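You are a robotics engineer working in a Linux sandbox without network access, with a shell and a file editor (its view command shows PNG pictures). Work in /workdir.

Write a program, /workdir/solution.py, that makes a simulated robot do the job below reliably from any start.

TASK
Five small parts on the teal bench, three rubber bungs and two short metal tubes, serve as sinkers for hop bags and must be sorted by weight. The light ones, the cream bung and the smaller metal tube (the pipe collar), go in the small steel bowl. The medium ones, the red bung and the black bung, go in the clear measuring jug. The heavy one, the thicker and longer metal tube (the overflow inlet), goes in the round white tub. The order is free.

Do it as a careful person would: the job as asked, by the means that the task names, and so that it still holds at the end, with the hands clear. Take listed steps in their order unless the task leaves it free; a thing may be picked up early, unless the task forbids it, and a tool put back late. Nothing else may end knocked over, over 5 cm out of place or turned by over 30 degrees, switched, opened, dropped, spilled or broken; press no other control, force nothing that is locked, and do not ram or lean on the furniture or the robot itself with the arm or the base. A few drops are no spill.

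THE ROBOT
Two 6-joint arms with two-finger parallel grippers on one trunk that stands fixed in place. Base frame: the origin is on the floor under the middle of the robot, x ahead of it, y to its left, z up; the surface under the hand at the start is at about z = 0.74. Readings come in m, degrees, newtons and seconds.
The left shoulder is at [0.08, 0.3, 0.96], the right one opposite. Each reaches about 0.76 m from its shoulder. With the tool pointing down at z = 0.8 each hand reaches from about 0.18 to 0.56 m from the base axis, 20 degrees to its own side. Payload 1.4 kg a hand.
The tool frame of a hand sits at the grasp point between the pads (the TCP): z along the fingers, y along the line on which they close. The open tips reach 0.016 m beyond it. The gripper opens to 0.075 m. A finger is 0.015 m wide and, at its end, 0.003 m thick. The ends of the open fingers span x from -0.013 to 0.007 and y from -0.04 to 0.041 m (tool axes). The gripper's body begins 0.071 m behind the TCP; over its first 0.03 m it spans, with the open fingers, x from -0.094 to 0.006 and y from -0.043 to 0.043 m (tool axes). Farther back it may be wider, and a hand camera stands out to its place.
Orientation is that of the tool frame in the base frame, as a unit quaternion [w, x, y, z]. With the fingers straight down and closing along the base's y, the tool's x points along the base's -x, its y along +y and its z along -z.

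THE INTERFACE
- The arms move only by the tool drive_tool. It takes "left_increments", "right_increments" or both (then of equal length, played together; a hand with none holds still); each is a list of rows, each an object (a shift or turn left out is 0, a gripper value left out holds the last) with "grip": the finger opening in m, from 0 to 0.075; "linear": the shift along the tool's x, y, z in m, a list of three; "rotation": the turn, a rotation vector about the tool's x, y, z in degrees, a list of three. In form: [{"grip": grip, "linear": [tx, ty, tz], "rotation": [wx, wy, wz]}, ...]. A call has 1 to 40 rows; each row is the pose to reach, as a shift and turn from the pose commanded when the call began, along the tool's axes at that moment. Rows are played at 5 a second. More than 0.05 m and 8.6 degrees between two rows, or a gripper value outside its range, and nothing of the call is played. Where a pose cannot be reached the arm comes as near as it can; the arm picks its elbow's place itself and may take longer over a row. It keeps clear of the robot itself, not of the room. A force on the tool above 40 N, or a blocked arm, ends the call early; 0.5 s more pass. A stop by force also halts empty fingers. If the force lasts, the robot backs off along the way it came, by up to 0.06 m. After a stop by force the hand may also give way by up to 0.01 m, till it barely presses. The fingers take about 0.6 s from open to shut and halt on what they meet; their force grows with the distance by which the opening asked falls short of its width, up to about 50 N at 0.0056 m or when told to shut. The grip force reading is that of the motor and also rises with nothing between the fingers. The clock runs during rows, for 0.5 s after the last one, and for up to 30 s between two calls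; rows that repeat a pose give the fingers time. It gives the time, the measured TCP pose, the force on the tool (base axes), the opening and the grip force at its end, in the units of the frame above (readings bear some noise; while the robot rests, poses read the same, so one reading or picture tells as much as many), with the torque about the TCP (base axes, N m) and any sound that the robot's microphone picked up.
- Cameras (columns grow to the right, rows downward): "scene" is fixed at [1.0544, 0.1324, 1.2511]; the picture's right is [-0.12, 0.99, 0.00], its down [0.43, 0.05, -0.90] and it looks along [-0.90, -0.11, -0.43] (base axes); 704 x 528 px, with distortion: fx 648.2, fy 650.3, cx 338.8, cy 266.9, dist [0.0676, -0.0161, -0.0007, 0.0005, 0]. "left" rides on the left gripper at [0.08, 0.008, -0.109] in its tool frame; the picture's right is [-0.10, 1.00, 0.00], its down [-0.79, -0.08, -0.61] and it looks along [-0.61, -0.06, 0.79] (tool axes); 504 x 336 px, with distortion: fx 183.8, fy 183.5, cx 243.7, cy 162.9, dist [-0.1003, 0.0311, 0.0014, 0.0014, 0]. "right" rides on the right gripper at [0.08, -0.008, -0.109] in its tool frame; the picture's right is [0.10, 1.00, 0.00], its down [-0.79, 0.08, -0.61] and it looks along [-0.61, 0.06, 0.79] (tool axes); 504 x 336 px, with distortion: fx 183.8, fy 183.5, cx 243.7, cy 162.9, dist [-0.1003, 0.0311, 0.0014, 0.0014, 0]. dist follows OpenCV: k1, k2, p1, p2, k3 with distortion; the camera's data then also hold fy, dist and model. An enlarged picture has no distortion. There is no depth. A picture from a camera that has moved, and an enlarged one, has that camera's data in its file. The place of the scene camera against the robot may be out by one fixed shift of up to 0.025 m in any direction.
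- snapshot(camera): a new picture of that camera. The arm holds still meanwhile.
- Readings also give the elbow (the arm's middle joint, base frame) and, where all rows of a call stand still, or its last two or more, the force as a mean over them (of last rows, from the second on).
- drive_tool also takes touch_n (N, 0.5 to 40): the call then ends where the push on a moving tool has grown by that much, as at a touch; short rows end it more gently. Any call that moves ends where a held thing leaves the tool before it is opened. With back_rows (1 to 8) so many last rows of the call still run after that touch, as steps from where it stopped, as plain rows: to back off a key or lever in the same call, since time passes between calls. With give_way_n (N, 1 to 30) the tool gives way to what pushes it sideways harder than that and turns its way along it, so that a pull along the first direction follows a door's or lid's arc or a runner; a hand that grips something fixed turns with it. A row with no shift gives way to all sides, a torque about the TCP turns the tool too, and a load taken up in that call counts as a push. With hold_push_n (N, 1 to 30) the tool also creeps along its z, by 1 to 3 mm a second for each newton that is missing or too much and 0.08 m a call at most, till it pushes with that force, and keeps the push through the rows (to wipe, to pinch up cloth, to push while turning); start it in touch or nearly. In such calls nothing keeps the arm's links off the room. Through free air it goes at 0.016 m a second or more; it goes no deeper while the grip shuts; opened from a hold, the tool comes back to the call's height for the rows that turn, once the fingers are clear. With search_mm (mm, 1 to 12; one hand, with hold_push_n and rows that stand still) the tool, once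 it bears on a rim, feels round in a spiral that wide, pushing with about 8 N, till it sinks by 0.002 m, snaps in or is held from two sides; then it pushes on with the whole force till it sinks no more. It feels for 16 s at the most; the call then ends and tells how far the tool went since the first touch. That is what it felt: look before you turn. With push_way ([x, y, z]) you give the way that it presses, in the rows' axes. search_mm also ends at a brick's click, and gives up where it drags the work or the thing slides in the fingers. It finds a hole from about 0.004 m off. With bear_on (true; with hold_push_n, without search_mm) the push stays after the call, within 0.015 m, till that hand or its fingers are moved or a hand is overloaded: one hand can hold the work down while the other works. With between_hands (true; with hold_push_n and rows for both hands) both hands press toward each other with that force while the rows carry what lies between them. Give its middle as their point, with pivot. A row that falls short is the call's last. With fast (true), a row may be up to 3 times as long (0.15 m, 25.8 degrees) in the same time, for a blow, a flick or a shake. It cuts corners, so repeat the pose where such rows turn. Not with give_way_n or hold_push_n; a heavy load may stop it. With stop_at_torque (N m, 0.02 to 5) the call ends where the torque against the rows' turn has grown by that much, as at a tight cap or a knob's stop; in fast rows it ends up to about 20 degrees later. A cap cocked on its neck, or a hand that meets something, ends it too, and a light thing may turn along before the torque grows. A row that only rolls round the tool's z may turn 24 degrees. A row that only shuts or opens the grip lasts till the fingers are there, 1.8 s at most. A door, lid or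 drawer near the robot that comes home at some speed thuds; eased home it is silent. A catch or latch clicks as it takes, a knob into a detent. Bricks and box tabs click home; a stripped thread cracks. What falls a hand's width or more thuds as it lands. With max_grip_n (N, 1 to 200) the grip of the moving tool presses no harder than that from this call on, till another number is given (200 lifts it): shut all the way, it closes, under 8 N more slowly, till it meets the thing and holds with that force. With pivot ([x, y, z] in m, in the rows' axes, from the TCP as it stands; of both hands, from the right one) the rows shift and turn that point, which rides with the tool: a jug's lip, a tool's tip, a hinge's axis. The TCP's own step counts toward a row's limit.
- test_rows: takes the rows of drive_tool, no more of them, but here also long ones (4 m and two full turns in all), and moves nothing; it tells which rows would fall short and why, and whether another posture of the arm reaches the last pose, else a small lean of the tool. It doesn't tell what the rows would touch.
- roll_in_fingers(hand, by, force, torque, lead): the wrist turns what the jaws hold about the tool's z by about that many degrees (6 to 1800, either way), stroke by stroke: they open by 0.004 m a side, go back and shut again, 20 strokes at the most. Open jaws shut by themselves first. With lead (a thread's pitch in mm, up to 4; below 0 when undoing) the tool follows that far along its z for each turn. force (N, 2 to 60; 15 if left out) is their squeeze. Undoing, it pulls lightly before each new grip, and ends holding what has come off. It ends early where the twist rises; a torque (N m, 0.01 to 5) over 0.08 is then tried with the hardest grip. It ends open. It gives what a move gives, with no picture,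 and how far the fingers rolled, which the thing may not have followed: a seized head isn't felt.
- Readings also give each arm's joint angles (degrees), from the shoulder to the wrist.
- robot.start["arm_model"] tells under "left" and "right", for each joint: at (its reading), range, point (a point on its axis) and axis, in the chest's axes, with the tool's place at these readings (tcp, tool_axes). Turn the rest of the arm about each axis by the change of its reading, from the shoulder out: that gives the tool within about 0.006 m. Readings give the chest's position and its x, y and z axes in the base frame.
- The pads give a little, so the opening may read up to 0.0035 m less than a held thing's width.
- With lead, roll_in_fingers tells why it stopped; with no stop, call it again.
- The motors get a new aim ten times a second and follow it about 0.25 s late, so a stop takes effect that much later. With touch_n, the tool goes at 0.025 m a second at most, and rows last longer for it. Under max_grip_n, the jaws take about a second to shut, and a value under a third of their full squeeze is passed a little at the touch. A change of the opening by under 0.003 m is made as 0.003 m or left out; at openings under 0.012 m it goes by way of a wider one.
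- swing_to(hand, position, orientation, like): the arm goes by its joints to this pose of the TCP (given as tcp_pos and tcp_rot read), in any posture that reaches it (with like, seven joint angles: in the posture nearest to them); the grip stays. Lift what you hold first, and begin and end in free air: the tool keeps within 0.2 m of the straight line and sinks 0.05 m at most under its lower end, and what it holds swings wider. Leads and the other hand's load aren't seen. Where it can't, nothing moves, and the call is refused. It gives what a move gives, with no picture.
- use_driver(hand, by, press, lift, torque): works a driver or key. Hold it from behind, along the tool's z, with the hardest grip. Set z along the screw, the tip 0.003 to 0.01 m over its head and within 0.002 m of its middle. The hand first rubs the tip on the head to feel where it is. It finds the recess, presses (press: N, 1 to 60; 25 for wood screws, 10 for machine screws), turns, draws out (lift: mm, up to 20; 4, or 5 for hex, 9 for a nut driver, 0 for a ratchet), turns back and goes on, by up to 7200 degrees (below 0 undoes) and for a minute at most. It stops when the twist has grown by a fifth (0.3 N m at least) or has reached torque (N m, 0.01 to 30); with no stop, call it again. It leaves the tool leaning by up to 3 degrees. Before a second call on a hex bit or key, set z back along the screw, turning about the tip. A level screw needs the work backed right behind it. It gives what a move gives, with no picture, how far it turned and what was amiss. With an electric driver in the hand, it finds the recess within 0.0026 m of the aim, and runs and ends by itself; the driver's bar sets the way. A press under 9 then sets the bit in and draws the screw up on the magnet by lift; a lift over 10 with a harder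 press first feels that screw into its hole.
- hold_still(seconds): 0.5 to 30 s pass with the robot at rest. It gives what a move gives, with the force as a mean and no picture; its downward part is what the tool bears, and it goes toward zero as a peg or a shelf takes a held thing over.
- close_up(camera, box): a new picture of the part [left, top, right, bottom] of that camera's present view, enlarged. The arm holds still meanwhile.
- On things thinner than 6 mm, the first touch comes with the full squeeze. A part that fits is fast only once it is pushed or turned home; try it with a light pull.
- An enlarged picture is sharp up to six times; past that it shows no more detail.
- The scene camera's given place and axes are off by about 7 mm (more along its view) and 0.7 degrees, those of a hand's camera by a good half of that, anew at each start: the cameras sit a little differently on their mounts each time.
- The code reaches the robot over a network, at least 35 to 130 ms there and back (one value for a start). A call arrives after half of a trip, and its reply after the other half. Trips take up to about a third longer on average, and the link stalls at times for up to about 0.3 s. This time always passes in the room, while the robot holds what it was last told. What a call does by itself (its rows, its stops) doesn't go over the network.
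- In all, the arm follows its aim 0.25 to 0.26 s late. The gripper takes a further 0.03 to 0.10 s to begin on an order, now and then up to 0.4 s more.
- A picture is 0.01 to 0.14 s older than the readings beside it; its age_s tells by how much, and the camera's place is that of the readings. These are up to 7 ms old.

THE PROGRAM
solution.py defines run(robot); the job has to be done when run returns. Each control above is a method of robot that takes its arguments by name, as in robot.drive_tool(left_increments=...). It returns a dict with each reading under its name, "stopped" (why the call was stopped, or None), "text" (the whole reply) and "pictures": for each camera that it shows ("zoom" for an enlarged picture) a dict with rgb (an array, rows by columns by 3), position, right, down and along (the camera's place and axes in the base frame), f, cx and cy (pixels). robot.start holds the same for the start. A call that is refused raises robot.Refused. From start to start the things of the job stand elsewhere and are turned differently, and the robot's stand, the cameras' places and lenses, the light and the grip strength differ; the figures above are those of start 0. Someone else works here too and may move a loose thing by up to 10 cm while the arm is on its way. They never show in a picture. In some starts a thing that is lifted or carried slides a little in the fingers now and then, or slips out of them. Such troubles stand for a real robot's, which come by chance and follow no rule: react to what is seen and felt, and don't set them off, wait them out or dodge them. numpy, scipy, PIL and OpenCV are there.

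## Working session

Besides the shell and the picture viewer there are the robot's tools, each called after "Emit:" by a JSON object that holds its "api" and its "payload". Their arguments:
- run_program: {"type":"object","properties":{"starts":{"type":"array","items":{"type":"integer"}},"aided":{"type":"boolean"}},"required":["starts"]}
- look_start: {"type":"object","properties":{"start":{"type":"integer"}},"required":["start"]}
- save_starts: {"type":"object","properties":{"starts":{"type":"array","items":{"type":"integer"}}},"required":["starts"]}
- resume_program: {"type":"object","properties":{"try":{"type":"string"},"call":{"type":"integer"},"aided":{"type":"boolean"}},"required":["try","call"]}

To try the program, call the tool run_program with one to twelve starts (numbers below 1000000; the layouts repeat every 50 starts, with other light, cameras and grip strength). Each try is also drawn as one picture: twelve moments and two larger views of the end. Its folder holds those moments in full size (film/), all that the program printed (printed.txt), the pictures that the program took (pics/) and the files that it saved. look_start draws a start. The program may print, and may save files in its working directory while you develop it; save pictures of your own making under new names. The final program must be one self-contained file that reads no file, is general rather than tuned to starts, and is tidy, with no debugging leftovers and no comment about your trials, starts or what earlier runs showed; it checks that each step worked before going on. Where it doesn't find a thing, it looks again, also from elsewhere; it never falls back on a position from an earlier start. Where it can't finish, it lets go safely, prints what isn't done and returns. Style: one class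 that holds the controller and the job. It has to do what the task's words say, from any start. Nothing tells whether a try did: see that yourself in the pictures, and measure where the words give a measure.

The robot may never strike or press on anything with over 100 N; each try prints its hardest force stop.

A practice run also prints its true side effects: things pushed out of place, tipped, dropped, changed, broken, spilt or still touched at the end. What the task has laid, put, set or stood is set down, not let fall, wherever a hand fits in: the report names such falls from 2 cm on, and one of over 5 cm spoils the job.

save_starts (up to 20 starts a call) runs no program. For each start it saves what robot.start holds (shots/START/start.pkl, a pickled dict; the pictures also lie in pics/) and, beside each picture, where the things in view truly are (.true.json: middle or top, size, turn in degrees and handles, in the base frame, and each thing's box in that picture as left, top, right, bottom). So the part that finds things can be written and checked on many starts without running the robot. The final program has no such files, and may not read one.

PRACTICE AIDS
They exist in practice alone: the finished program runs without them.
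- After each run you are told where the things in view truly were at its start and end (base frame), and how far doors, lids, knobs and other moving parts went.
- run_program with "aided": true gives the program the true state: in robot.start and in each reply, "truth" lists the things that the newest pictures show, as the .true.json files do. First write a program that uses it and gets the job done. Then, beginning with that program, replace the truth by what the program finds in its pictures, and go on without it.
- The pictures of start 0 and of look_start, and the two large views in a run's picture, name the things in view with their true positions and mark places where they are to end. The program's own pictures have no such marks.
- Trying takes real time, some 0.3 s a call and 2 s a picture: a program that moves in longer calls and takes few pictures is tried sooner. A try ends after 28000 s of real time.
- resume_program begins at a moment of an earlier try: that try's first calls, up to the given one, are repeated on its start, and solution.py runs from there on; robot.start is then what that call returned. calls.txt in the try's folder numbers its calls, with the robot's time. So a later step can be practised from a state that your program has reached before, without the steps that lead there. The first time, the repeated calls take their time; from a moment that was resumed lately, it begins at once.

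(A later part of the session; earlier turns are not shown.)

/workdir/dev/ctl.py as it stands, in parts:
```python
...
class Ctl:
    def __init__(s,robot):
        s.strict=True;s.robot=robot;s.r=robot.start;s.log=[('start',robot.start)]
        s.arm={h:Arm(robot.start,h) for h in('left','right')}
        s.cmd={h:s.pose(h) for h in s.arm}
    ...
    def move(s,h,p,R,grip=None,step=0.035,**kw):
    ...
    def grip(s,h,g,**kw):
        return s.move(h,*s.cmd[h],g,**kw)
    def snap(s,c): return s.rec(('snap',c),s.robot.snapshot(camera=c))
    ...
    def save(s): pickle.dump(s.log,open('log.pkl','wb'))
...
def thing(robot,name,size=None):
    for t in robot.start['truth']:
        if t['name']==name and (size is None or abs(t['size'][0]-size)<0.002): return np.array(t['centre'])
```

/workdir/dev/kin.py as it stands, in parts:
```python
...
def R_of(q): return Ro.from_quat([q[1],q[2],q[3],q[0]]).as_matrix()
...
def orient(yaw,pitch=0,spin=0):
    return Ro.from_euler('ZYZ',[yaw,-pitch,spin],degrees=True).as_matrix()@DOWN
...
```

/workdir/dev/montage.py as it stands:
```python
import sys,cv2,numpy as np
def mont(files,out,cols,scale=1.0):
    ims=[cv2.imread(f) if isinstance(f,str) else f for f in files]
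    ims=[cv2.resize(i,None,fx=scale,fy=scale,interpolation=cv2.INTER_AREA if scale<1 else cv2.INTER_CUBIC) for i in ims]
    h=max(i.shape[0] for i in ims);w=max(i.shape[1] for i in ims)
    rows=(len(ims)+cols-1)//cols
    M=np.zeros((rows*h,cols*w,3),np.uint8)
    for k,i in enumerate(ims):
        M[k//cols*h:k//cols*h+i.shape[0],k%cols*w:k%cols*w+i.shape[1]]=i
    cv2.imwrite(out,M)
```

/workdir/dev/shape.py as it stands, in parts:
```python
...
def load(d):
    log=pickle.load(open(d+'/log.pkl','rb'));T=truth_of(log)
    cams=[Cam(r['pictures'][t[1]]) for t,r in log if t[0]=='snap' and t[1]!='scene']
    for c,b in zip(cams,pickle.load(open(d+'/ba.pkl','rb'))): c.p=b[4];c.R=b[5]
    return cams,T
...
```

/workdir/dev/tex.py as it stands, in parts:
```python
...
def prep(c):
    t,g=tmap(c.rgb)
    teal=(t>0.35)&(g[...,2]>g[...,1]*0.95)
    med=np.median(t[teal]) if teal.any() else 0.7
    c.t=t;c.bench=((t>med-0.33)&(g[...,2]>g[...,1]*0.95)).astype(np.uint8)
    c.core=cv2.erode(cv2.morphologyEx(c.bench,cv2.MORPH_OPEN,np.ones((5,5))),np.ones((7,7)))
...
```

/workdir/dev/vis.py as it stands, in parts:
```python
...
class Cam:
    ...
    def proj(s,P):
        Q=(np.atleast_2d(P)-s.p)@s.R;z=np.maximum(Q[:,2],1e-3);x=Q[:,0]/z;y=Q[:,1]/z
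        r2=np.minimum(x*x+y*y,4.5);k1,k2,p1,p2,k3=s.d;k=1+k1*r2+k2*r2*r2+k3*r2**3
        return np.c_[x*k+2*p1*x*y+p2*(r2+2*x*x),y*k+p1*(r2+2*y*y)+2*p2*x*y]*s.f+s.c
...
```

View /workdir/dev/m0.png

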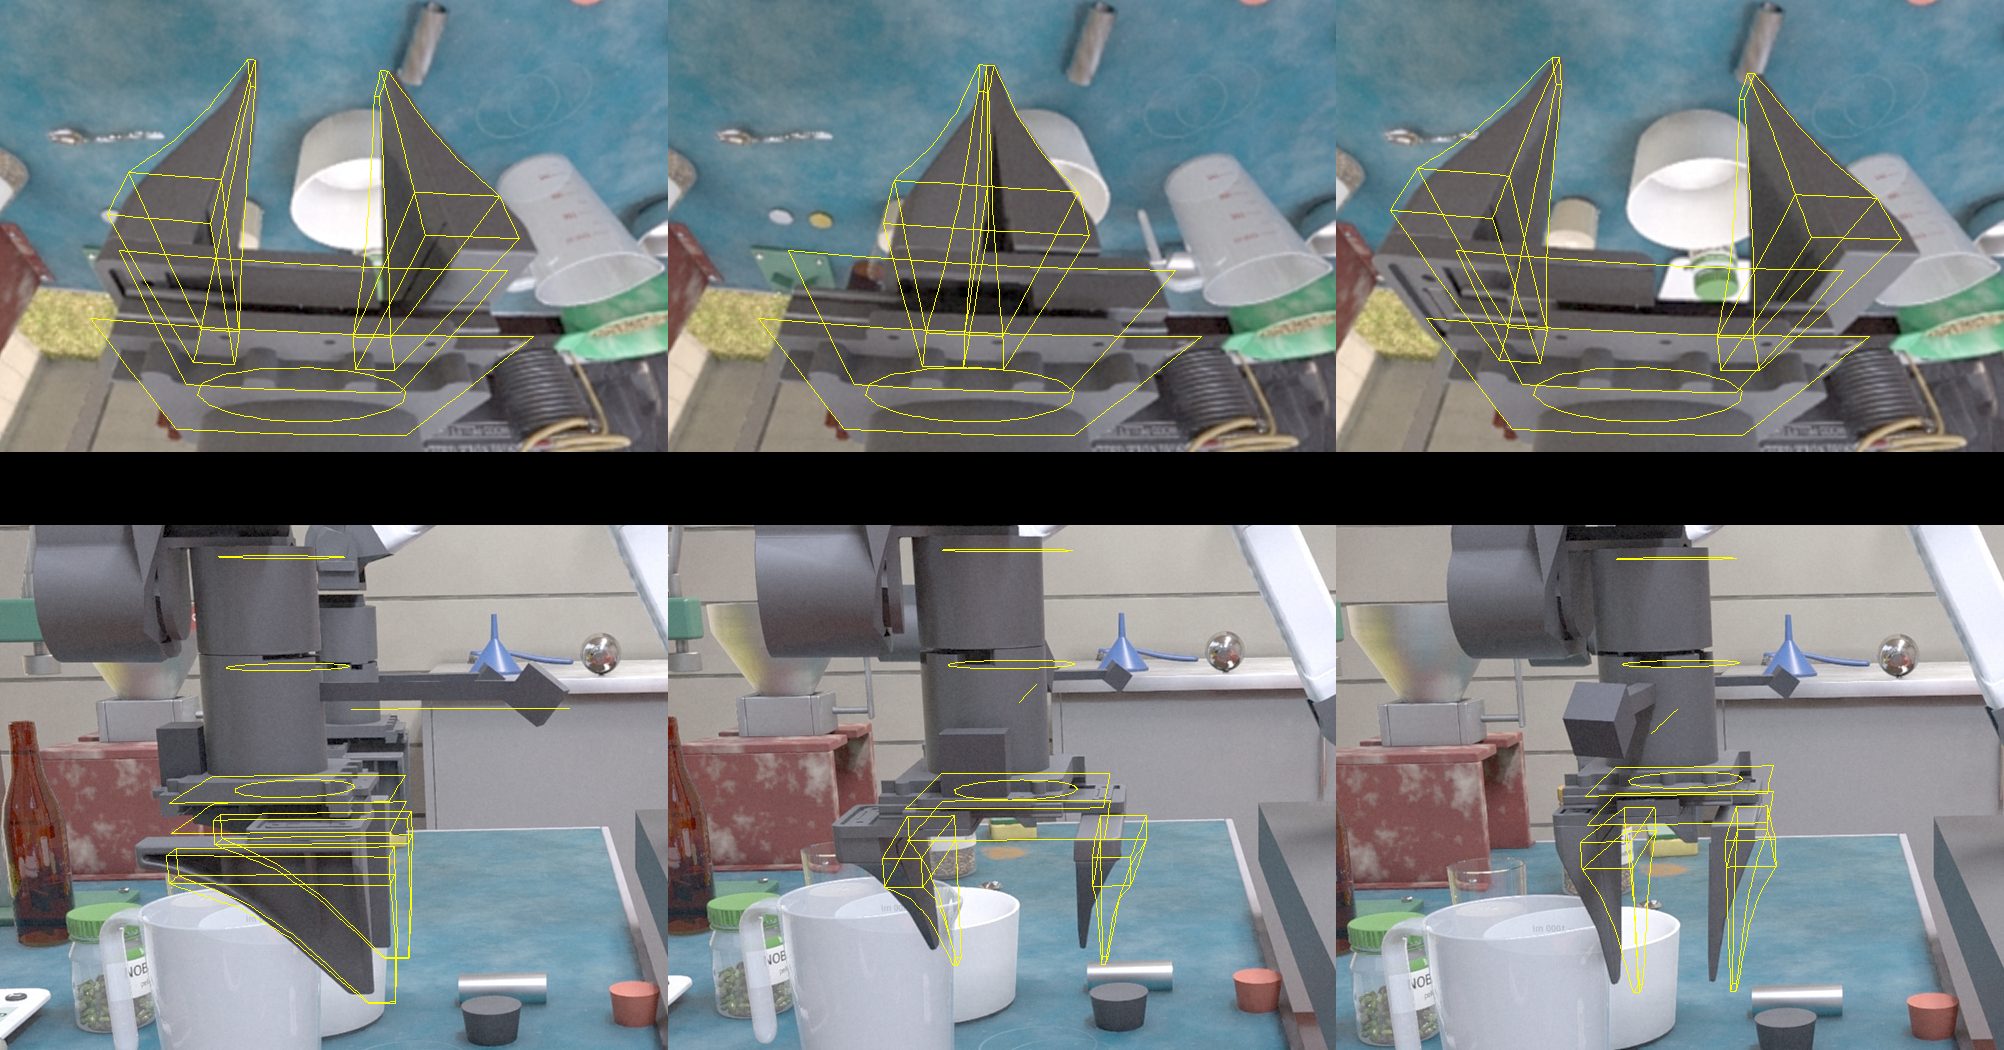

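```bash
cd /workdir/dev; cat > tips.py <<'E'
from tex import *
from montage import mont
np.set_printoptions(suppress=True,precision=2,linewidth=200)
ims=[];D={'left':[],'right':[]}
for s in range(30):
    st=pickle.load(open(f'../shots/{s}/start.pkl','rb'))
    for h in('left','right'):
        c=Cam(st['pictures'][h]);prep(c);t=np.array(st[h+'_tcp_pos']);R=R_of(st[h+'_tcp_rot']);w=st[h+'_gripper_width']
        if s<3: print(h,R.T@(c.p-t),(R.T@c.R).round(3).ravel(),c.f,c.c,c.d)
        med=np.median(c.t[c.bench>0]);row=[]
        for sg in(1,-1):
            uv=c.proj(t+R@[0.005,sg*(w/2+0.0015),0.016])[0]
            g=np.arange(-12,12,0.25,dtype=np.float32);U,V=np.meshgrid(g+uv[0],g+uv[1])
            W=cv2.remap(c.t,U.astype(np.float32),V.astype(np.float32),cv2.INTER_LINEAR);m=W<med-0.33
            rows=np.nonzero(m.any(1))[0]
            if len(rows) and 0<rows[0]<80 and m[rows[0]+12].sum()<40:
                row+=[g[m[rows[0]+12]].mean(),g[rows[0]]]
            else: row+=[np.nan]*2
            if s<8: ims.append(cv2.remap(c.rgb[...,::-1],U.astype(np.float32),V.astype(np.float32),cv2.INTER_LINEAR))
        D[h].append(row)
for h in D:
    d=np.array(D[h]);print(h,(~np.isnan(d)).sum(0),np.nanmean(d,0),np.nanstd(d,0),'sep',np.nanmean(d[:,0]-d[:,2]),np.nanstd(d[:,0]-d[:,2]),np.nanstd(d[:,1]-d[:,3]))
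mont(ims,'m0.png',16)
E
python3 tips.py
```

```text
left [ 0.08  0.01 -0.11] [-0.1  -0.79 -0.61  0.99 -0.08 -0.06 -0.   -0.61  0.79] [183.8 183.5] [243.7 162.9] [-0.1   0.03  0.    0.    0.  ]
right [ 0.08 -0.01 -0.11] [ 0.1  -0.79 -0.61  0.99  0.07  0.06 -0.   -0.61  0.79] [183.8 183.5] [243.7 162.9] [-0.1   0.03  0.    0.    0.  ]
left [ 0.08  0.01 -0.11] [-0.1  -0.79 -0.61  0.99 -0.08 -0.06  0.   -0.61  0.79] [183.8 183.5] [243.7 162.9] [-0.1   0.03  0.    0.    0.  ]
right [ 0.08 -0.01 -0.11] [ 0.1  -0.79 -0.61  0.99  0.08  0.06  0.   -0.61  0.79] [183.8 183.5] [243.7 162.9] [-0.1   0.03  0.    0.    0.  ]
left [ 0.08  0.01 -0.11] [-0.1  -0.79 -0.61  0.99 -0.08 -0.06 -0.   -0.61  0.79] [183.8 183.5] [243.7 162.9] [-0.1   0.03  0.    0.    0.  ]
right [ 0.08 -0.01 -0.11] [ 0.1  -0.79 -0.61  0.99  0.08  0.06  0.   -0.61  0.79] [183.8 183.5] [243.7 162.9] [-0.1   0.03  0.    0.    0.  ]
left [21 21 25 25] [ 1.27  1.69 -0.56  1.69] [3.64 3.65 4.12 3.07] sep 1.8223684210526316 5.296833057895378 2.387206204458232
right [15 15 26 26] [ 2.23 -2.08 -2.77 -0.03] [5.84 4.04 3.45 3.04] sep 6.423076923076923 4.214654625170069 4.028008449718784
```

View /workdir/dev/m0.png

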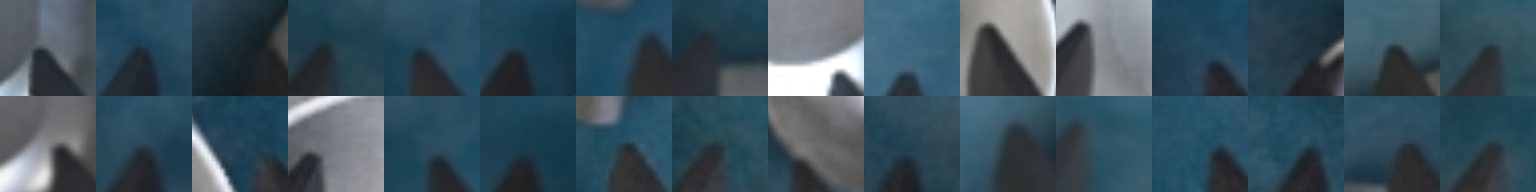

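```bash
cd /workdir/dev; sed -i 's/^        print(h,.target/        if s.verbose: print(h,\x27target/; s/s.strict=True;/s.verbose=False;s.strict=True;/' ctl.py; cat > t3.py <<'E'
def run(robot):
    c=Ctl(robot)
    def test(h,poses):
        p0,R0=c.cmd[h]
        rows=[{'linear':list(R0.T@(np.array(p)-p0)),'rotation':list(Ro.from_matrix(R0.T@R).as_rotvec(degrees=True))} for p,R in poses]
        return robot.test_rows(**{h+'_increments':rows})
    h='left';c.move(h,[0.33,0.3,0.95],orient(0,0))
    for y,z,yaw,pitch in ((0.1,0.76,0,0),(0.1,0.79,0,0),(0.1,0.82,0,0),(0.1,0.85,0,0),(0.1,0.9,0,0),(0.1,0.93,0,0),(0.0,0.79,0,0),(0.3,0.79,0,0),(0.3,0.85,0,0),(0.3,0.93,0,0),(0.1,0.82,-90,0),(0.1,0.76,-90,0),(0.1,0.85,0,30)):
        xs=np.arange(0.34,0.1,-0.01)
        r=test(h,[([x,y,z],orient(yaw,pitch)) for x in xs])
        t=r['text'];import re
        m=re.search(r'row (\d+)',t);print(y,z,yaw,pitch,'first bad x',xs[int(m.group(1))-1].round(3) if m else None,t[t.find('('):][:90])
    print(test(h,[([0.33,0.2,0.95],orient(0,0))])['text'])
    for h,name,size,ves,z in (('left','rubber bung',0.036,'weighing bowl',0.81),('right','overflow inlet',None,'grist tub',0.84)):
        b=thing(robot,name,size);v=thing(robot,ves)
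        R=orient(0,15)
        c.move(h,[c.cmd[h][0][0]-0.03,c.cmd[h][0][1],0.95],c.cmd[h][1])
        c.move(h,[b[0],b[1],0.92],R)
        c.move(h,[b[0],b[1],0.76],R,step=0.015)
        c.grip(h,0.0,max_grip_n=30)
        c.move(h,[b[0],b[1],0.9],R)
        R=orient(0,25)
        c.move(h,[v[0],v[1],0.9],R);c.snap(h)
        c.move(h,[v[0],v[1],z],R,step=0.015,touch_n=8);c.snap(h)
        c.grip(h,0.05);c.snap(h)
        c.move(h,[v[0],v[1],0.9],R);c.snap(h)
        c.move(h,[v[0]-0.05,v[1],0.92],orient(0,10));c.snap(h)
        c.move(h,[0.35,0.3 if h=='left' else -0.3,0.95],orient(0,0),0.075)
    c.save()
E
cat kin.py ctl.py t3.py > ../solution.py
```

```text
(no output)
```

Emit:
{"api": "run_program", "payload": {"starts": [16], "aided": true}}

```text
start 16: the program ran to its end; ended at 45 s after 47 calls; force stops 0; side effects: none; picture: runs/007_start16/film.png
truly, at the start (base frame, m): pipe collar middle [0.36, 0.22, 0.749], turned -90.0 degrees; weighing bowl middle [0.553, 0.321, 0.763], turned 130.0 degrees; rubber bung middle [0.36, 0.149, 0.754], turned -32.0 degrees; rubber bung middle [0.391, -0.085, 0.754], turned 172.0 degrees; measuring jug middle [0.524, 0.033, 0.812], turned -119.0 degrees; rubber bung middle [0.322, 0.039, 0.754], turned 27.0 degrees; overflow inlet middle [0.35, -0.19, 0.753], turned -90.0 degrees; grist tub middle [0.526, -0.186, 0.783], turned -103.0 degrees; yeast glass middle [0.645, -0.36, 0.79], turned -90.0 degrees; teaspoon middle [0.52, -0.52, 0.747], turned -85.0 degrees; lid middle [0.675, -0.16, 0.829], turned -83.0 degrees; hop jar middle [0.675, -0.16, 0.786], turned -83.0 degrees; grain scoop middle [0.715, 0.08, 0.761], turned -87.0 degrees; crown cap middle [0.69, -0.55, 0.743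], turned -90.0 degrees; kitchen scale tare button middle [0.764, -0.175, 0.759], slid to -0.0 (shut 0.0, open 0.002); lid middle [0.6, -0.69, 0.859], turned -102.0 degrees
truly, at the end (base frame, m): pipe collar middle [0.36, 0.22, 0.749], turned -90.0 degrees; weighing bowl middle [0.554, 0.321, 0.763], turned 130.0 degrees; rubber bung middle [0.572, 0.312, 0.765], turned -46.0 degrees; rubber bung middle [0.391, -0.085, 0.754], turned 172.0 degrees; measuring jug middle [0.524, 0.033, 0.812], turned -119.0 degrees; rubber bung middle [0.322, 0.039, 0.754], turned 27.0 degrees; overflow inlet middle [0.531, -0.182, 0.757], turned -90.0 degrees; grist tub middle [0.528, -0.186, 0.783], turned -103.0 degrees; yeast glass middle [0.645, -0.36, 0.79], turned -90.0 degrees; teaspoon middle [0.52, -0.52, 0.747], turned -85.0 degrees; lid middle [0.675, -0.16, 0.829], turned -83.0 degrees; hop jar middle [0.675, -0.16, 0.786], turned -83.0 degrees
truly, parts that move: kitchen scale tare button slides from 0 (shut) to 2 (open) mm: -0 at the start, -0 to -0 on the way, -0 at the end
0.1 0.76 0 0 first bad x 0.16 (row 19: the arm would meet the robot's body; short by 0.011 m and 0.0 degrees; no clear p
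0.1 0.79 0 0 first bad x 0.16 (row 19: the arm would meet the robot's body; short by 0.011 m and 0.0 degrees; no clear p
0.1 0.82 0 0 first bad x 0.16 (row 19: the arm would meet the robot's body; short by 0.011 m and 0.0 degrees; no clear p
0.1 0.85 0 0 first bad x 0.16 (row 19: the arm would meet the robot's body; short by 0.011 m and 0.0 degrees; no clear p
0.1 0.9 0 0 first bad x None h
0.1 0.93 0 0 first bad x None h
0.0 0.79 0 0 first bad x 0.16 (row 19: the arm would meet the robot's body; short by 0.012 m and 0.0 degrees; no clear p
0.3 0.79 0 0 first bad x 0.2 (row 15: the arm would meet the robot's body; short by 0.006 m and 0.0 degrees; no clear p
0.3 0.85 0 0 first bad x 0.22 (row 13: the arm would meet the robot's body; short by 0.008 m and 0.0 degrees; no clear p
0.3 0.93 0 0 first bad x 0.17 (row 18: the arm would meet the robot's body; short by 0.009 m and 0.0 degrees; no clear p
0.1 0.82 -90 0 first bad x 0.21 (row 14: the arm would meet the robot's body; short by 0.01 m and 0.0 degrees; no clear po
0.1 0.76 -90 0 first bad x 0.22 (row 13: the arm would meet the robot's body; short by 0.008 m and 0.0 degrees; no clear p
0.1 0.85 0 30 first bad x 0.17 (row 18: the arm would meet the robot's body; short by 0.006 m and 0.0 degrees; no clear p
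every row is in reach
```

```bash
cd /workdir; ls; ls dev; wc -l dev/*.py; cat dev/kin.py dev/ctl.py
```

```text
dev
pics
runs
shots
solution.py
start0
ba.py
ctl.py
fit.py
handvis.py
kin.py
m0.png
m1.png
montage.py
shape.py
t1.py
t2.py
t3.py
tab.py
tex.py
tips.py
vis.py
   76 dev/ba.py
   39 dev/ctl.py
   28 dev/fit.py
   35 dev/handvis.py
   32 dev/kin.py
   10 dev/montage.py
   24 dev/shape.py
   19 dev/t1.py
   14 dev/t2.py
   29 dev/t3.py
   22 dev/tab.py
   38 dev/tex.py
   23 dev/tips.py
   39 dev/vis.py
  428 total
import numpy as np,pickle
from scipy.spatial.transform import Rotation as Ro
from scipy.optimize import least_squares
DOWN=np.array([[-1,0,0],[0,1,0],[0,0,-1.]])
def R_of(q): return Ro.from_quat([q[1],q[2],q[3],q[0]]).as_matrix()
def rot(v): return Ro.from_rotvec(v).as_matrix()
def orient(yaw,pitch=0,spin=0):
    return Ro.from_euler('ZYZ',[yaw,-pitch,spin],degrees=True).as_matrix()@DOWN
class Arm:
    def __init__(s,start,h):
        m=start['arm_model'][h];k=[0,1,3,4,5,6];s.k=k
        s.at=np.radians(np.array(m['at'])[k]);s.rng=np.radians(np.array(m['range'])[k])
        s.pt=np.array(m['point'])[k]+start['chest position'];s.ax=np.array(m['axis'])[k];s.ax/=np.linalg.norm(s.ax,axis=1)[:,None]
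        s.tcp=np.array(m['tcp'])+start['chest position'];s.R=Ro.from_matrix(np.array(m['tool_axes']).T).as_matrix()
    def fk(s,q,full=False):
        R=np.eye(3);t=np.zeros(3);A=[];P=[]
        for i in range(6):
            A.append(R@s.ax[i]);P.append(R@s.pt[i]+t)
            Ri=rot(s.ax[i]*(q[i]-s.at[i]));t=t+R@(s.pt[i]-Ri@s.pt[i]);R=R@Ri
        if full: return R@s.tcp+t,R@s.R,np.array(A),np.array(P)
        return R@s.tcp+t,R@s.R
    def ik(s,p,R,q0=None):
        q=s.at.copy() if q0 is None else q0.copy()
        for it in range(60):
            a,B,A,P=s.fk(q,True)
            e=np.r_[p-a,0.2*Ro.from_matrix(R@B.T).as_rotvec()]
            if np.linalg.norm(e)<1e-4:break
            J=np.c_[np.cross(A,a-P),0.2*A].T
            d=np.linalg.solve(J.T@J+1e-4*np.eye(6),J.T@e)
            d*=min(1,0.4/np.abs(d).max())
            q=np.clip(q+d,s.rng[:,0],s.rng[:,1])
        return q,np.linalg.norm(e)
from scipy.spatial.transform import Slerp
class Ctl:
    def __init__(s,robot):
        s.verbose=False;s.strict=True;s.robot=robot;s.r=robot.start;s.log=[('start',robot.start)]
        s.arm={h:Arm(robot.start,h) for h in('left','right')}
        s.cmd={h:s.pose(h) for h in s.arm}
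    def pose(s,h): return np.array(s.r[h+'_tcp_pos']),R_of(s.r[h+'_tcp_rot'])
    def rec(s,tag,r):
        s.log.append((tag,r))
        if 'left_tcp_pos' in r: s.r=r
        return r
    def move(s,h,p,R,grip=None,step=0.035,**kw):
        p0,R0=s.cmd[h];p=np.array(p,float)
        d=R0.T@(p-p0); w=Ro.from_matrix(R0.T@R).as_rotvec(degrees=True)
        n=int(max(1,np.ceil(np.linalg.norm(d)/step),np.ceil(np.linalg.norm(w)/8)))
        rows=[{'linear':list(d*(i+1)/n),'rotation':list(w*(i+1)/n)} for i in range(n)]
        if grip is not None:
            for x in rows:x['grip']=grip
        r=s.rec(('move',h,p,R),s.robot.drive_tool(**{h+'_increments':rows},**kw))
        s.cmd[h]=(p,R)
        a,B=s.pose(h)
        if s.verbose: print(h,'target',p.round(3),'err',((a-p)*1000).round(1),np.round(Ro.from_matrix(B@R.T).as_rotvec(degrees=True),1),r['stopped'],r[h+'_force'],r[h+'_gripper_width'],r[h+'_gripper_force'])
        if r['stopped'] or 'out of reach' in r['text']:
            s.cmd[h]=s.pose(h);print('!!',r['stopped'],[l for l in r['text'].split('\n') if not l.startswith(('left_','right_','chest'))])
            if 'out of reach' in r['text'] and s.strict: s.save();raise RuntimeError('short')
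        return r
    def grip(s,h,g,**kw):
        return s.move(h,*s.cmd[h],g,**kw)
    def snap(s,c): return s.rec(('snap',c),s.robot.snapshot(camera=c))
    def zoom_at(s,p,half):
        c=s.robot.start['pictures']['scene']
        d=np.array(p)-c['position'];z=d@c['along']
        u=c['cx']+c['f']*(d@c['right'])/z;v=c['cy']+c['f']*(d@c['down'])/z;k=c['f']*half/z
        return s.rec(('zoom','scene'),s.robot.close_up(camera='scene',box=[int(max(0,u-k*4/3)),int(max(0,v-k)),int(min(703,u+k*4/3)),int(min(527,v+k))]))
    def save(s): pickle.dump(s.log,open('log.pkl','wb'))
    def az(s,h,p): return np.degrees(np.arctan2(p[1]-(0.3 if h=='left' else -0.3),p[0]-0.06))
def thing(robot,name,size=None):
    for t in robot.start['truth']:
        if t['name']==name and (size is None or abs(t['size'][0]-size)<0.002): return np.array(t['centre'])
```

```bash
cd /workdir; cat dev/vis.py dev/tex.py dev/ba.py dev/fit.py
```

```text
import numpy as np,cv2,pickle
from kin import *
class Cam:
    def __init__(s,pic):
        s.rgb=pic['rgb'];s.p=np.array(pic['position'],float)
        s.R=Ro.from_matrix(np.array([pic['right'],pic['down'],pic['along']]).T).as_matrix()
        s.f=np.array([pic['f'],pic.get('fy',pic['f'])]);s.c=np.array([pic['cx'],pic['cy']]);s.d=np.array(pic.get('dist',np.zeros(5)))
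    def moved(s,x):
        import copy
        c=copy.copy(s);c.p=s.p+x[:3];c.R=rot(x[3:6])@s.R;return c
    def proj(s,P):
        Q=(np.atleast_2d(P)-s.p)@s.R;z=np.maximum(Q[:,2],1e-3);x=Q[:,0]/z;y=Q[:,1]/z
        r2=np.minimum(x*x+y*y,4.5);k1,k2,p1,p2,k3=s.d;k=1+k1*r2+k2*r2*r2+k3*r2**3
        return np.c_[x*k+2*p1*x*y+p2*(r2+2*x*x),y*k+p1*(r2+2*y*y)+2*p2*x*y]*s.f+s.c
    def rays(s,uv):
        K=np.array([[s.f[0],0,s.c[0]],[0,s.f[1],s.c[1]],[0,0,1]])
        n=cv2.undistortPointsIter(np.asarray(uv,float).reshape(-1,1,2),K,s.d,None,None,(3,30,1e-8)).reshape(-1,2)
        return np.c_[n,np.ones(len(n))]@s.R.T
def circle(c,r,n=60):
    a=np.arange(n)*2*np.pi/n
    return np.c_[c[0]+r*np.cos(a),c[1]+r*np.sin(a),np.full(n,c[2])]
def truth_of(log):
    T={}
    for t,r in log:
        for o in r.get('truth',[]):
            n=o['name']
            if n=='rubber bung': n={36:'cream',42:'red',48:'black'}[round(o['size'][0]*1000)]
            n={'pipe collar':'collar','overflow inlet':'inlet','weighing bowl':'bowl','measuring jug':'jug','grist tub':'tub'}.get(n,n)
            T.setdefault(n,o)
    return T
def rims(T):
    C={}
    for n,r,z in (('cream',0.018,0.768),('red',0.021,0.768),('black',0.024,0.768),('tub',0.077,0.825),('bowl',0.0595,0.786),('jug',0.06,0.885)):
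        c=np.array(T[n]['centre']);c[2]=z
        C[n]=(c,r)
    return C
def draw(img,uv,col,S):
    for u in uv:
        if abs(u).max()<3000: cv2.circle(img,(int((u[0]+.5)*S),int((u[1]+.5)*S)),1,col,-1)
from vis import *
from scipy.sparse import lil_matrix
Z=0.74;RES=0.002
GX,GY=np.meshgrid(np.arange(0.1,0.9,RES),np.arange(-0.7,0.6,RES),indexing='ij')
GRID=np.c_[GX.ravel(),GY.ravel(),np.full(GX.size,Z)]
def tmap(rgb,sig=0.8):
    g=cv2.GaussianBlur(rgb.astype(np.float32),(0,0),sig)+4
    return np.log((g[...,1]+g[...,2])/2/g[...,0]),g
def prep(c):
    t,g=tmap(c.rgb)
    teal=(t>0.35)&(g[...,2]>g[...,1]*0.95)
    med=np.median(t[teal]) if teal.any() else 0.7
    c.t=t;c.bench=((t>med-0.33)&(g[...,2]>g[...,1]*0.95)).astype(np.uint8)
    c.core=cv2.erode(cv2.morphologyEx(c.bench,cv2.MORPH_OPEN,np.ones((5,5))),np.ones((7,7)))
def ortho(c):
    uv=c.proj(GRID).astype(np.float32).reshape(*GX.shape,2)
    D=GRID-c.p;dist=np.linalg.norm(D,axis=1);ok=((D@c.R[:,2])/dist>0.5)&(dist**2/(c.p[2]-Z)<1.0)
    m=(cv2.remap(c.core,uv,None,cv2.INTER_NEAREST)>0)&ok.reshape(GX.shape)
    t=cv2.remap(c.t,uv,None,cv2.INTER_LINEAR);m=m.astype(np.float32)
    bl=lambda s:cv2.GaussianBlur(t*m,(0,0),s)/(cv2.GaussianBlur(m,(0,0),s)+1e-6)
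    b=(bl(1.0)-bl(6))*m
    b=b/(np.sqrt(cv2.GaussianBlur(b*b,(0,0),10)/(cv2.GaussianBlur(m,(0,0),10)+1e-6))+0.005)
    return b.astype(np.float32),m
def match(A,B,S,H=14,step=16):
    a,ma=A;b,mb=B;out=[]
    cov=cv2.blur(ma,(2*H+1,2*H+1));cb=cv2.blur(mb,(2*H+1,2*H+1))
    for i in range(H+S,a.shape[0]-H-S,step):
        for j in range(H+S,a.shape[1]-H-S,step):
            if cov[i,j]<0.8 or cb[i,j]<0.6: continue
            r=cv2.matchTemplate(b[i-H-S:i+H+S+1,j-H-S:j+H+S+1],a[i-H:i+H+1,j-H:j+H+1],cv2.TM_CCORR_NORMED)
            u,v=np.unravel_index(r.argmax(),r.shape)
            if r[u,v]<0.55 or min(u,v)==0 or max(u,v)==2*S: continue
            du=0.5*(r[u-1,v]-r[u+1,v])/(r[u-1,v]-2*r[u,v]+r[u+1,v]-1e-9);dv=0.5*(r[u,v-1]-r[u,v+1])/(r[u,v-1]-2*r[u,v]+r[u,v+1]-1e-9)
            out.append([GX[i,j],GY[i,j],GX[i,j]+(u+du-S)*RES,GY[i,j]+(v+dv-S)*RES,r[u,v]])
    return np.array(out).reshape(-1,5)
def hit(c,uv,z=Z):
    d=c.rays(uv);return c.p+d*((z-c.p[2])/d[:,2])[:,None]
def on(xy,z=Z): return np.c_[xy,np.full(len(xy),z)]
from tex import *
import sys,time
def skew(v):
    S=np.zeros((len(v),3,3));S[:,0,1]=-v[:,2];S[:,0,2]=v[:,1];S[:,1,0]=v[:,2];S[:,1,2]=-v[:,0];S[:,2,0]=-v[:,1];S[:,2,1]=v[:,0];return S
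def pair_terms(ci,cj,a,b):
    # a,b unit rays in camera frames
    da=a@ci.R.T;s=(Z-ci.p[2])/da[:,2];P=ci.p+da*s[:,None]
    M=np.eye(3)-da[:,:,None]*np.array([0,0,1.])/da[:,2,None,None]
    Ji=np.concatenate([M,-M@skew(P-ci.p)],2)
    V=P-cj.p;n=np.linalg.norm(V,axis=1);u=V/n[:,None];db=b@cj.R.T
    N=(np.eye(3)-u[:,:,None]*u[:,None,:])/n[:,None,None]
    r=u-db
    return r,N@Ji,np.concatenate([-N,skew(db)],2)
def unit(c,P):
    d=(P-c.p)@c.R;return d/np.linalg.norm(d,axis=1)[:,None]
def solve(cams,read,M,extra=None,it=8,sp=0.01,sr=0.06):
    n=len(cams)
    for k in range(it):
        H=np.zeros((6*n,6*n));g=np.zeros(6*n);allr=[]
        for i,c in enumerate(cams):
            e=np.r_[c.p-read[i].p,Ro.from_matrix(c.R@read[i].R.T).as_rotvec()];w=np.array([sp]*3+[sr]*3)**-2.
            H[6*i:6*i+6,6*i:6*i+6]+=np.diag(w);g[6*i:6*i+6]+=w*e
        sig=0.004*max(1,8/2**k)
        for i,j,a,b in M:
            r,Ji,Jj=pair_terms(cams[i],cams[j],a,b);e=np.linalg.norm(r,axis=1);allr.append(e)
            w=1/sig**2/(1+(e/sig)**2)**2
            J=np.concatenate([Ji,Jj],2);idx=np.r_[6*i:6*i+6,6*j:6*j+6]
            Jw=J*w[:,None,None]
            H[np.ix_(idx,idx)]+=Jw.reshape(-1,12).T@J.reshape(-1,12);g[idx]+=Jw.reshape(-1,12).T@r.ravel()
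        d=-np.linalg.solve(H,g)
        cams=[c.moved(d[6*i:6*i+6]) for i,c in enumerate(cams)]
    return cams,np.concatenate(allr)
def run_ba(read):
    for c in read: prep(c)
    cams=list(read)
    for S in (25,6,3):
        O=[ortho(c) for c in cams];M=[]
        for i in range(len(cams)):
            for j in range(i):
                if (O[i][1]*O[j][1]).sum()<3000: continue
                m=match(O[i],O[j],S,step=20)
                if len(m)>6: M.append((i,j,unit(cams[i],on(m[:,:2])),unit(cams[j],on(m[:,2:4]))))
        cams,e=solve(cams,read,M,it=8)
        print(S,len(M),len(e),np.percentile(e*184,[50,90]))
    return cams
def anchor(cams,T):
    # red/cream top centroids
    obs={}
    for n in ('red','cream'):
        P=np.array(T[n]['centre']);P[2]=0.768;L=[]
        for c in cams:
            d=P-c.p
            if d[2]/np.linalg.norm(d)>-0.85 or d@c.R[:,2]/np.linalg.norm(d)<0.75: continue
            g=np.arange(-0.04,0.04,0.0005);X,Y=np.meshgrid(P[0]+g,P[1]+g,indexing='ij')
            uv=c.proj(np.c_[X.ravel(),Y.ravel(),np.full(X.size,0.768)]).astype(np.float32).reshape(*X.shape,2)
            im=cv2.remap(c.rgb[...,0].astype(np.float32),uv,None,cv2.INTER_LINEAR)
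            hi=np.percentile(im,95);m=im>(hi+np.percentile(im,40))/2+0.04*hi
            A=m.sum()*0.0005**2;r=np.sqrt(A/np.pi);r0={'red':.021,'cream':.018}[n]
            if abs(r-r0)<0.002: L.append([X[m].mean(),Y[m].mean(),r])
        L=np.array(L);print(n,len(L),(np.median(L,0)-[*P[:2],0])*1000,L.std(0)*1000);obs[n]=(np.median(L,0)[:2],P[:2])
    z=lambda v:v[0]+1j*v[1]
    k=(z(obs['red'][1])-z(obs['cream'][1]))/(z(obs['red'][0])-z(obs['cream'][0]));t=z(obs['red'][1])-k*z(obs['red'][0])
    print('scale',abs(k),'yaw',np.degrees(np.angle(k)))
    out=[]
    for c in cams:
        p=k*z(c.p)+t;out.append(c.moved(np.r_[p.real-c.p[0],p.imag-c.p[1],(c.p[2]-Z)*(abs(k)-1),0,0,np.angle(k)]))
    return out
if __name__=='__main__':
  for d in sys.argv[1:]:
    log=pickle.load(open(d+'/log.pkl','rb'));T=truth_of(log)
    read=[];meta=[];last=None
    for t,r in log:
        if 'left_tcp_pos' in r: last=r
        if t[0]=='snap' and t[1]!='scene': read.append(Cam(r['pictures'][t[1]]));meta.append((t[1],{k:v for k,v in last.items() if k not in('pictures','truth')}))
    cams=run_ba(read);cams=anchor(cams,T);cams=anchor(cams,T)
    pickle.dump([(h,r,a.p,a.R,b.p,b.R) for (h,r),a,b in zip(meta,read,cams)],open(d+'/ba.pkl','wb'))
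from kin import *
import sys
np.set_printoptions(suppress=True,precision=2,linewidth=200)
for d in sys.argv[1:]:
    B=pickle.load(open(d+'/ba.pkl','rb'));start=pickle.load(open(d+'/log.pkl','rb'))[0][1]
    for hh in ('left','right'):
      A=Arm(start,hh)
      for mode in ((0,0,0),(1,0,0),(1,1,0),(1,1,1)):
        def res(y):
            out=[]
            for h,r,p0,R0,p1,R1 in B:
                if h!=hh: continue
                q=np.radians(r[h+'_joint angles'])[A.k]
                t,R,ax,pt=A.fk(q,True)
                dq=y[:6].copy()
                lever=np.cross(ax,t-pt)[:,2]
                dq[1:4]+=mode[2]*y[12:15]*lever[1:4]
                t2,R2=A.fk(q+dq)
                mp=R.T@(p0-t)+y[6:9];mR=rot(y[9:12])@R.T@R0
                p=t2+R2@mp;Rc=R2@mR
                g=rot(mode[1]*np.r_[y[18:20],0]);p=g@(p-A.pt[0])+A.pt[0]+mode[0]*y[15:18];Rc=g@Rc
                w=Ro.from_matrix(R1@Rc.T).as_rotvec()
                out.append(np.r_[(p1-p)*1000,np.degrees(w)*5])
            pri=y/np.array([0.1]*6+[0.005]*3+[0.01]*3+[0.2]*3+[0.03]*3+[0.05]*2)
            return np.r_[np.ravel(out),pri*0.3]
        s=least_squares(res,np.zeros(20));e=s.fun[:-20].reshape(-1,6);y=s.x
        print(d[-7:],hh,mode,'rms mm',e[:,:3].std(0),'deg',e[:,3:].std(0)/5)
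        print('   dq',np.degrees(y[:6]),'mount',y[6:9]*1000,np.degrees(y[9:12]),'sag',np.degrees(y[12:15]),'base',y[15:18]*1000,np.degrees(y[18:]))
```

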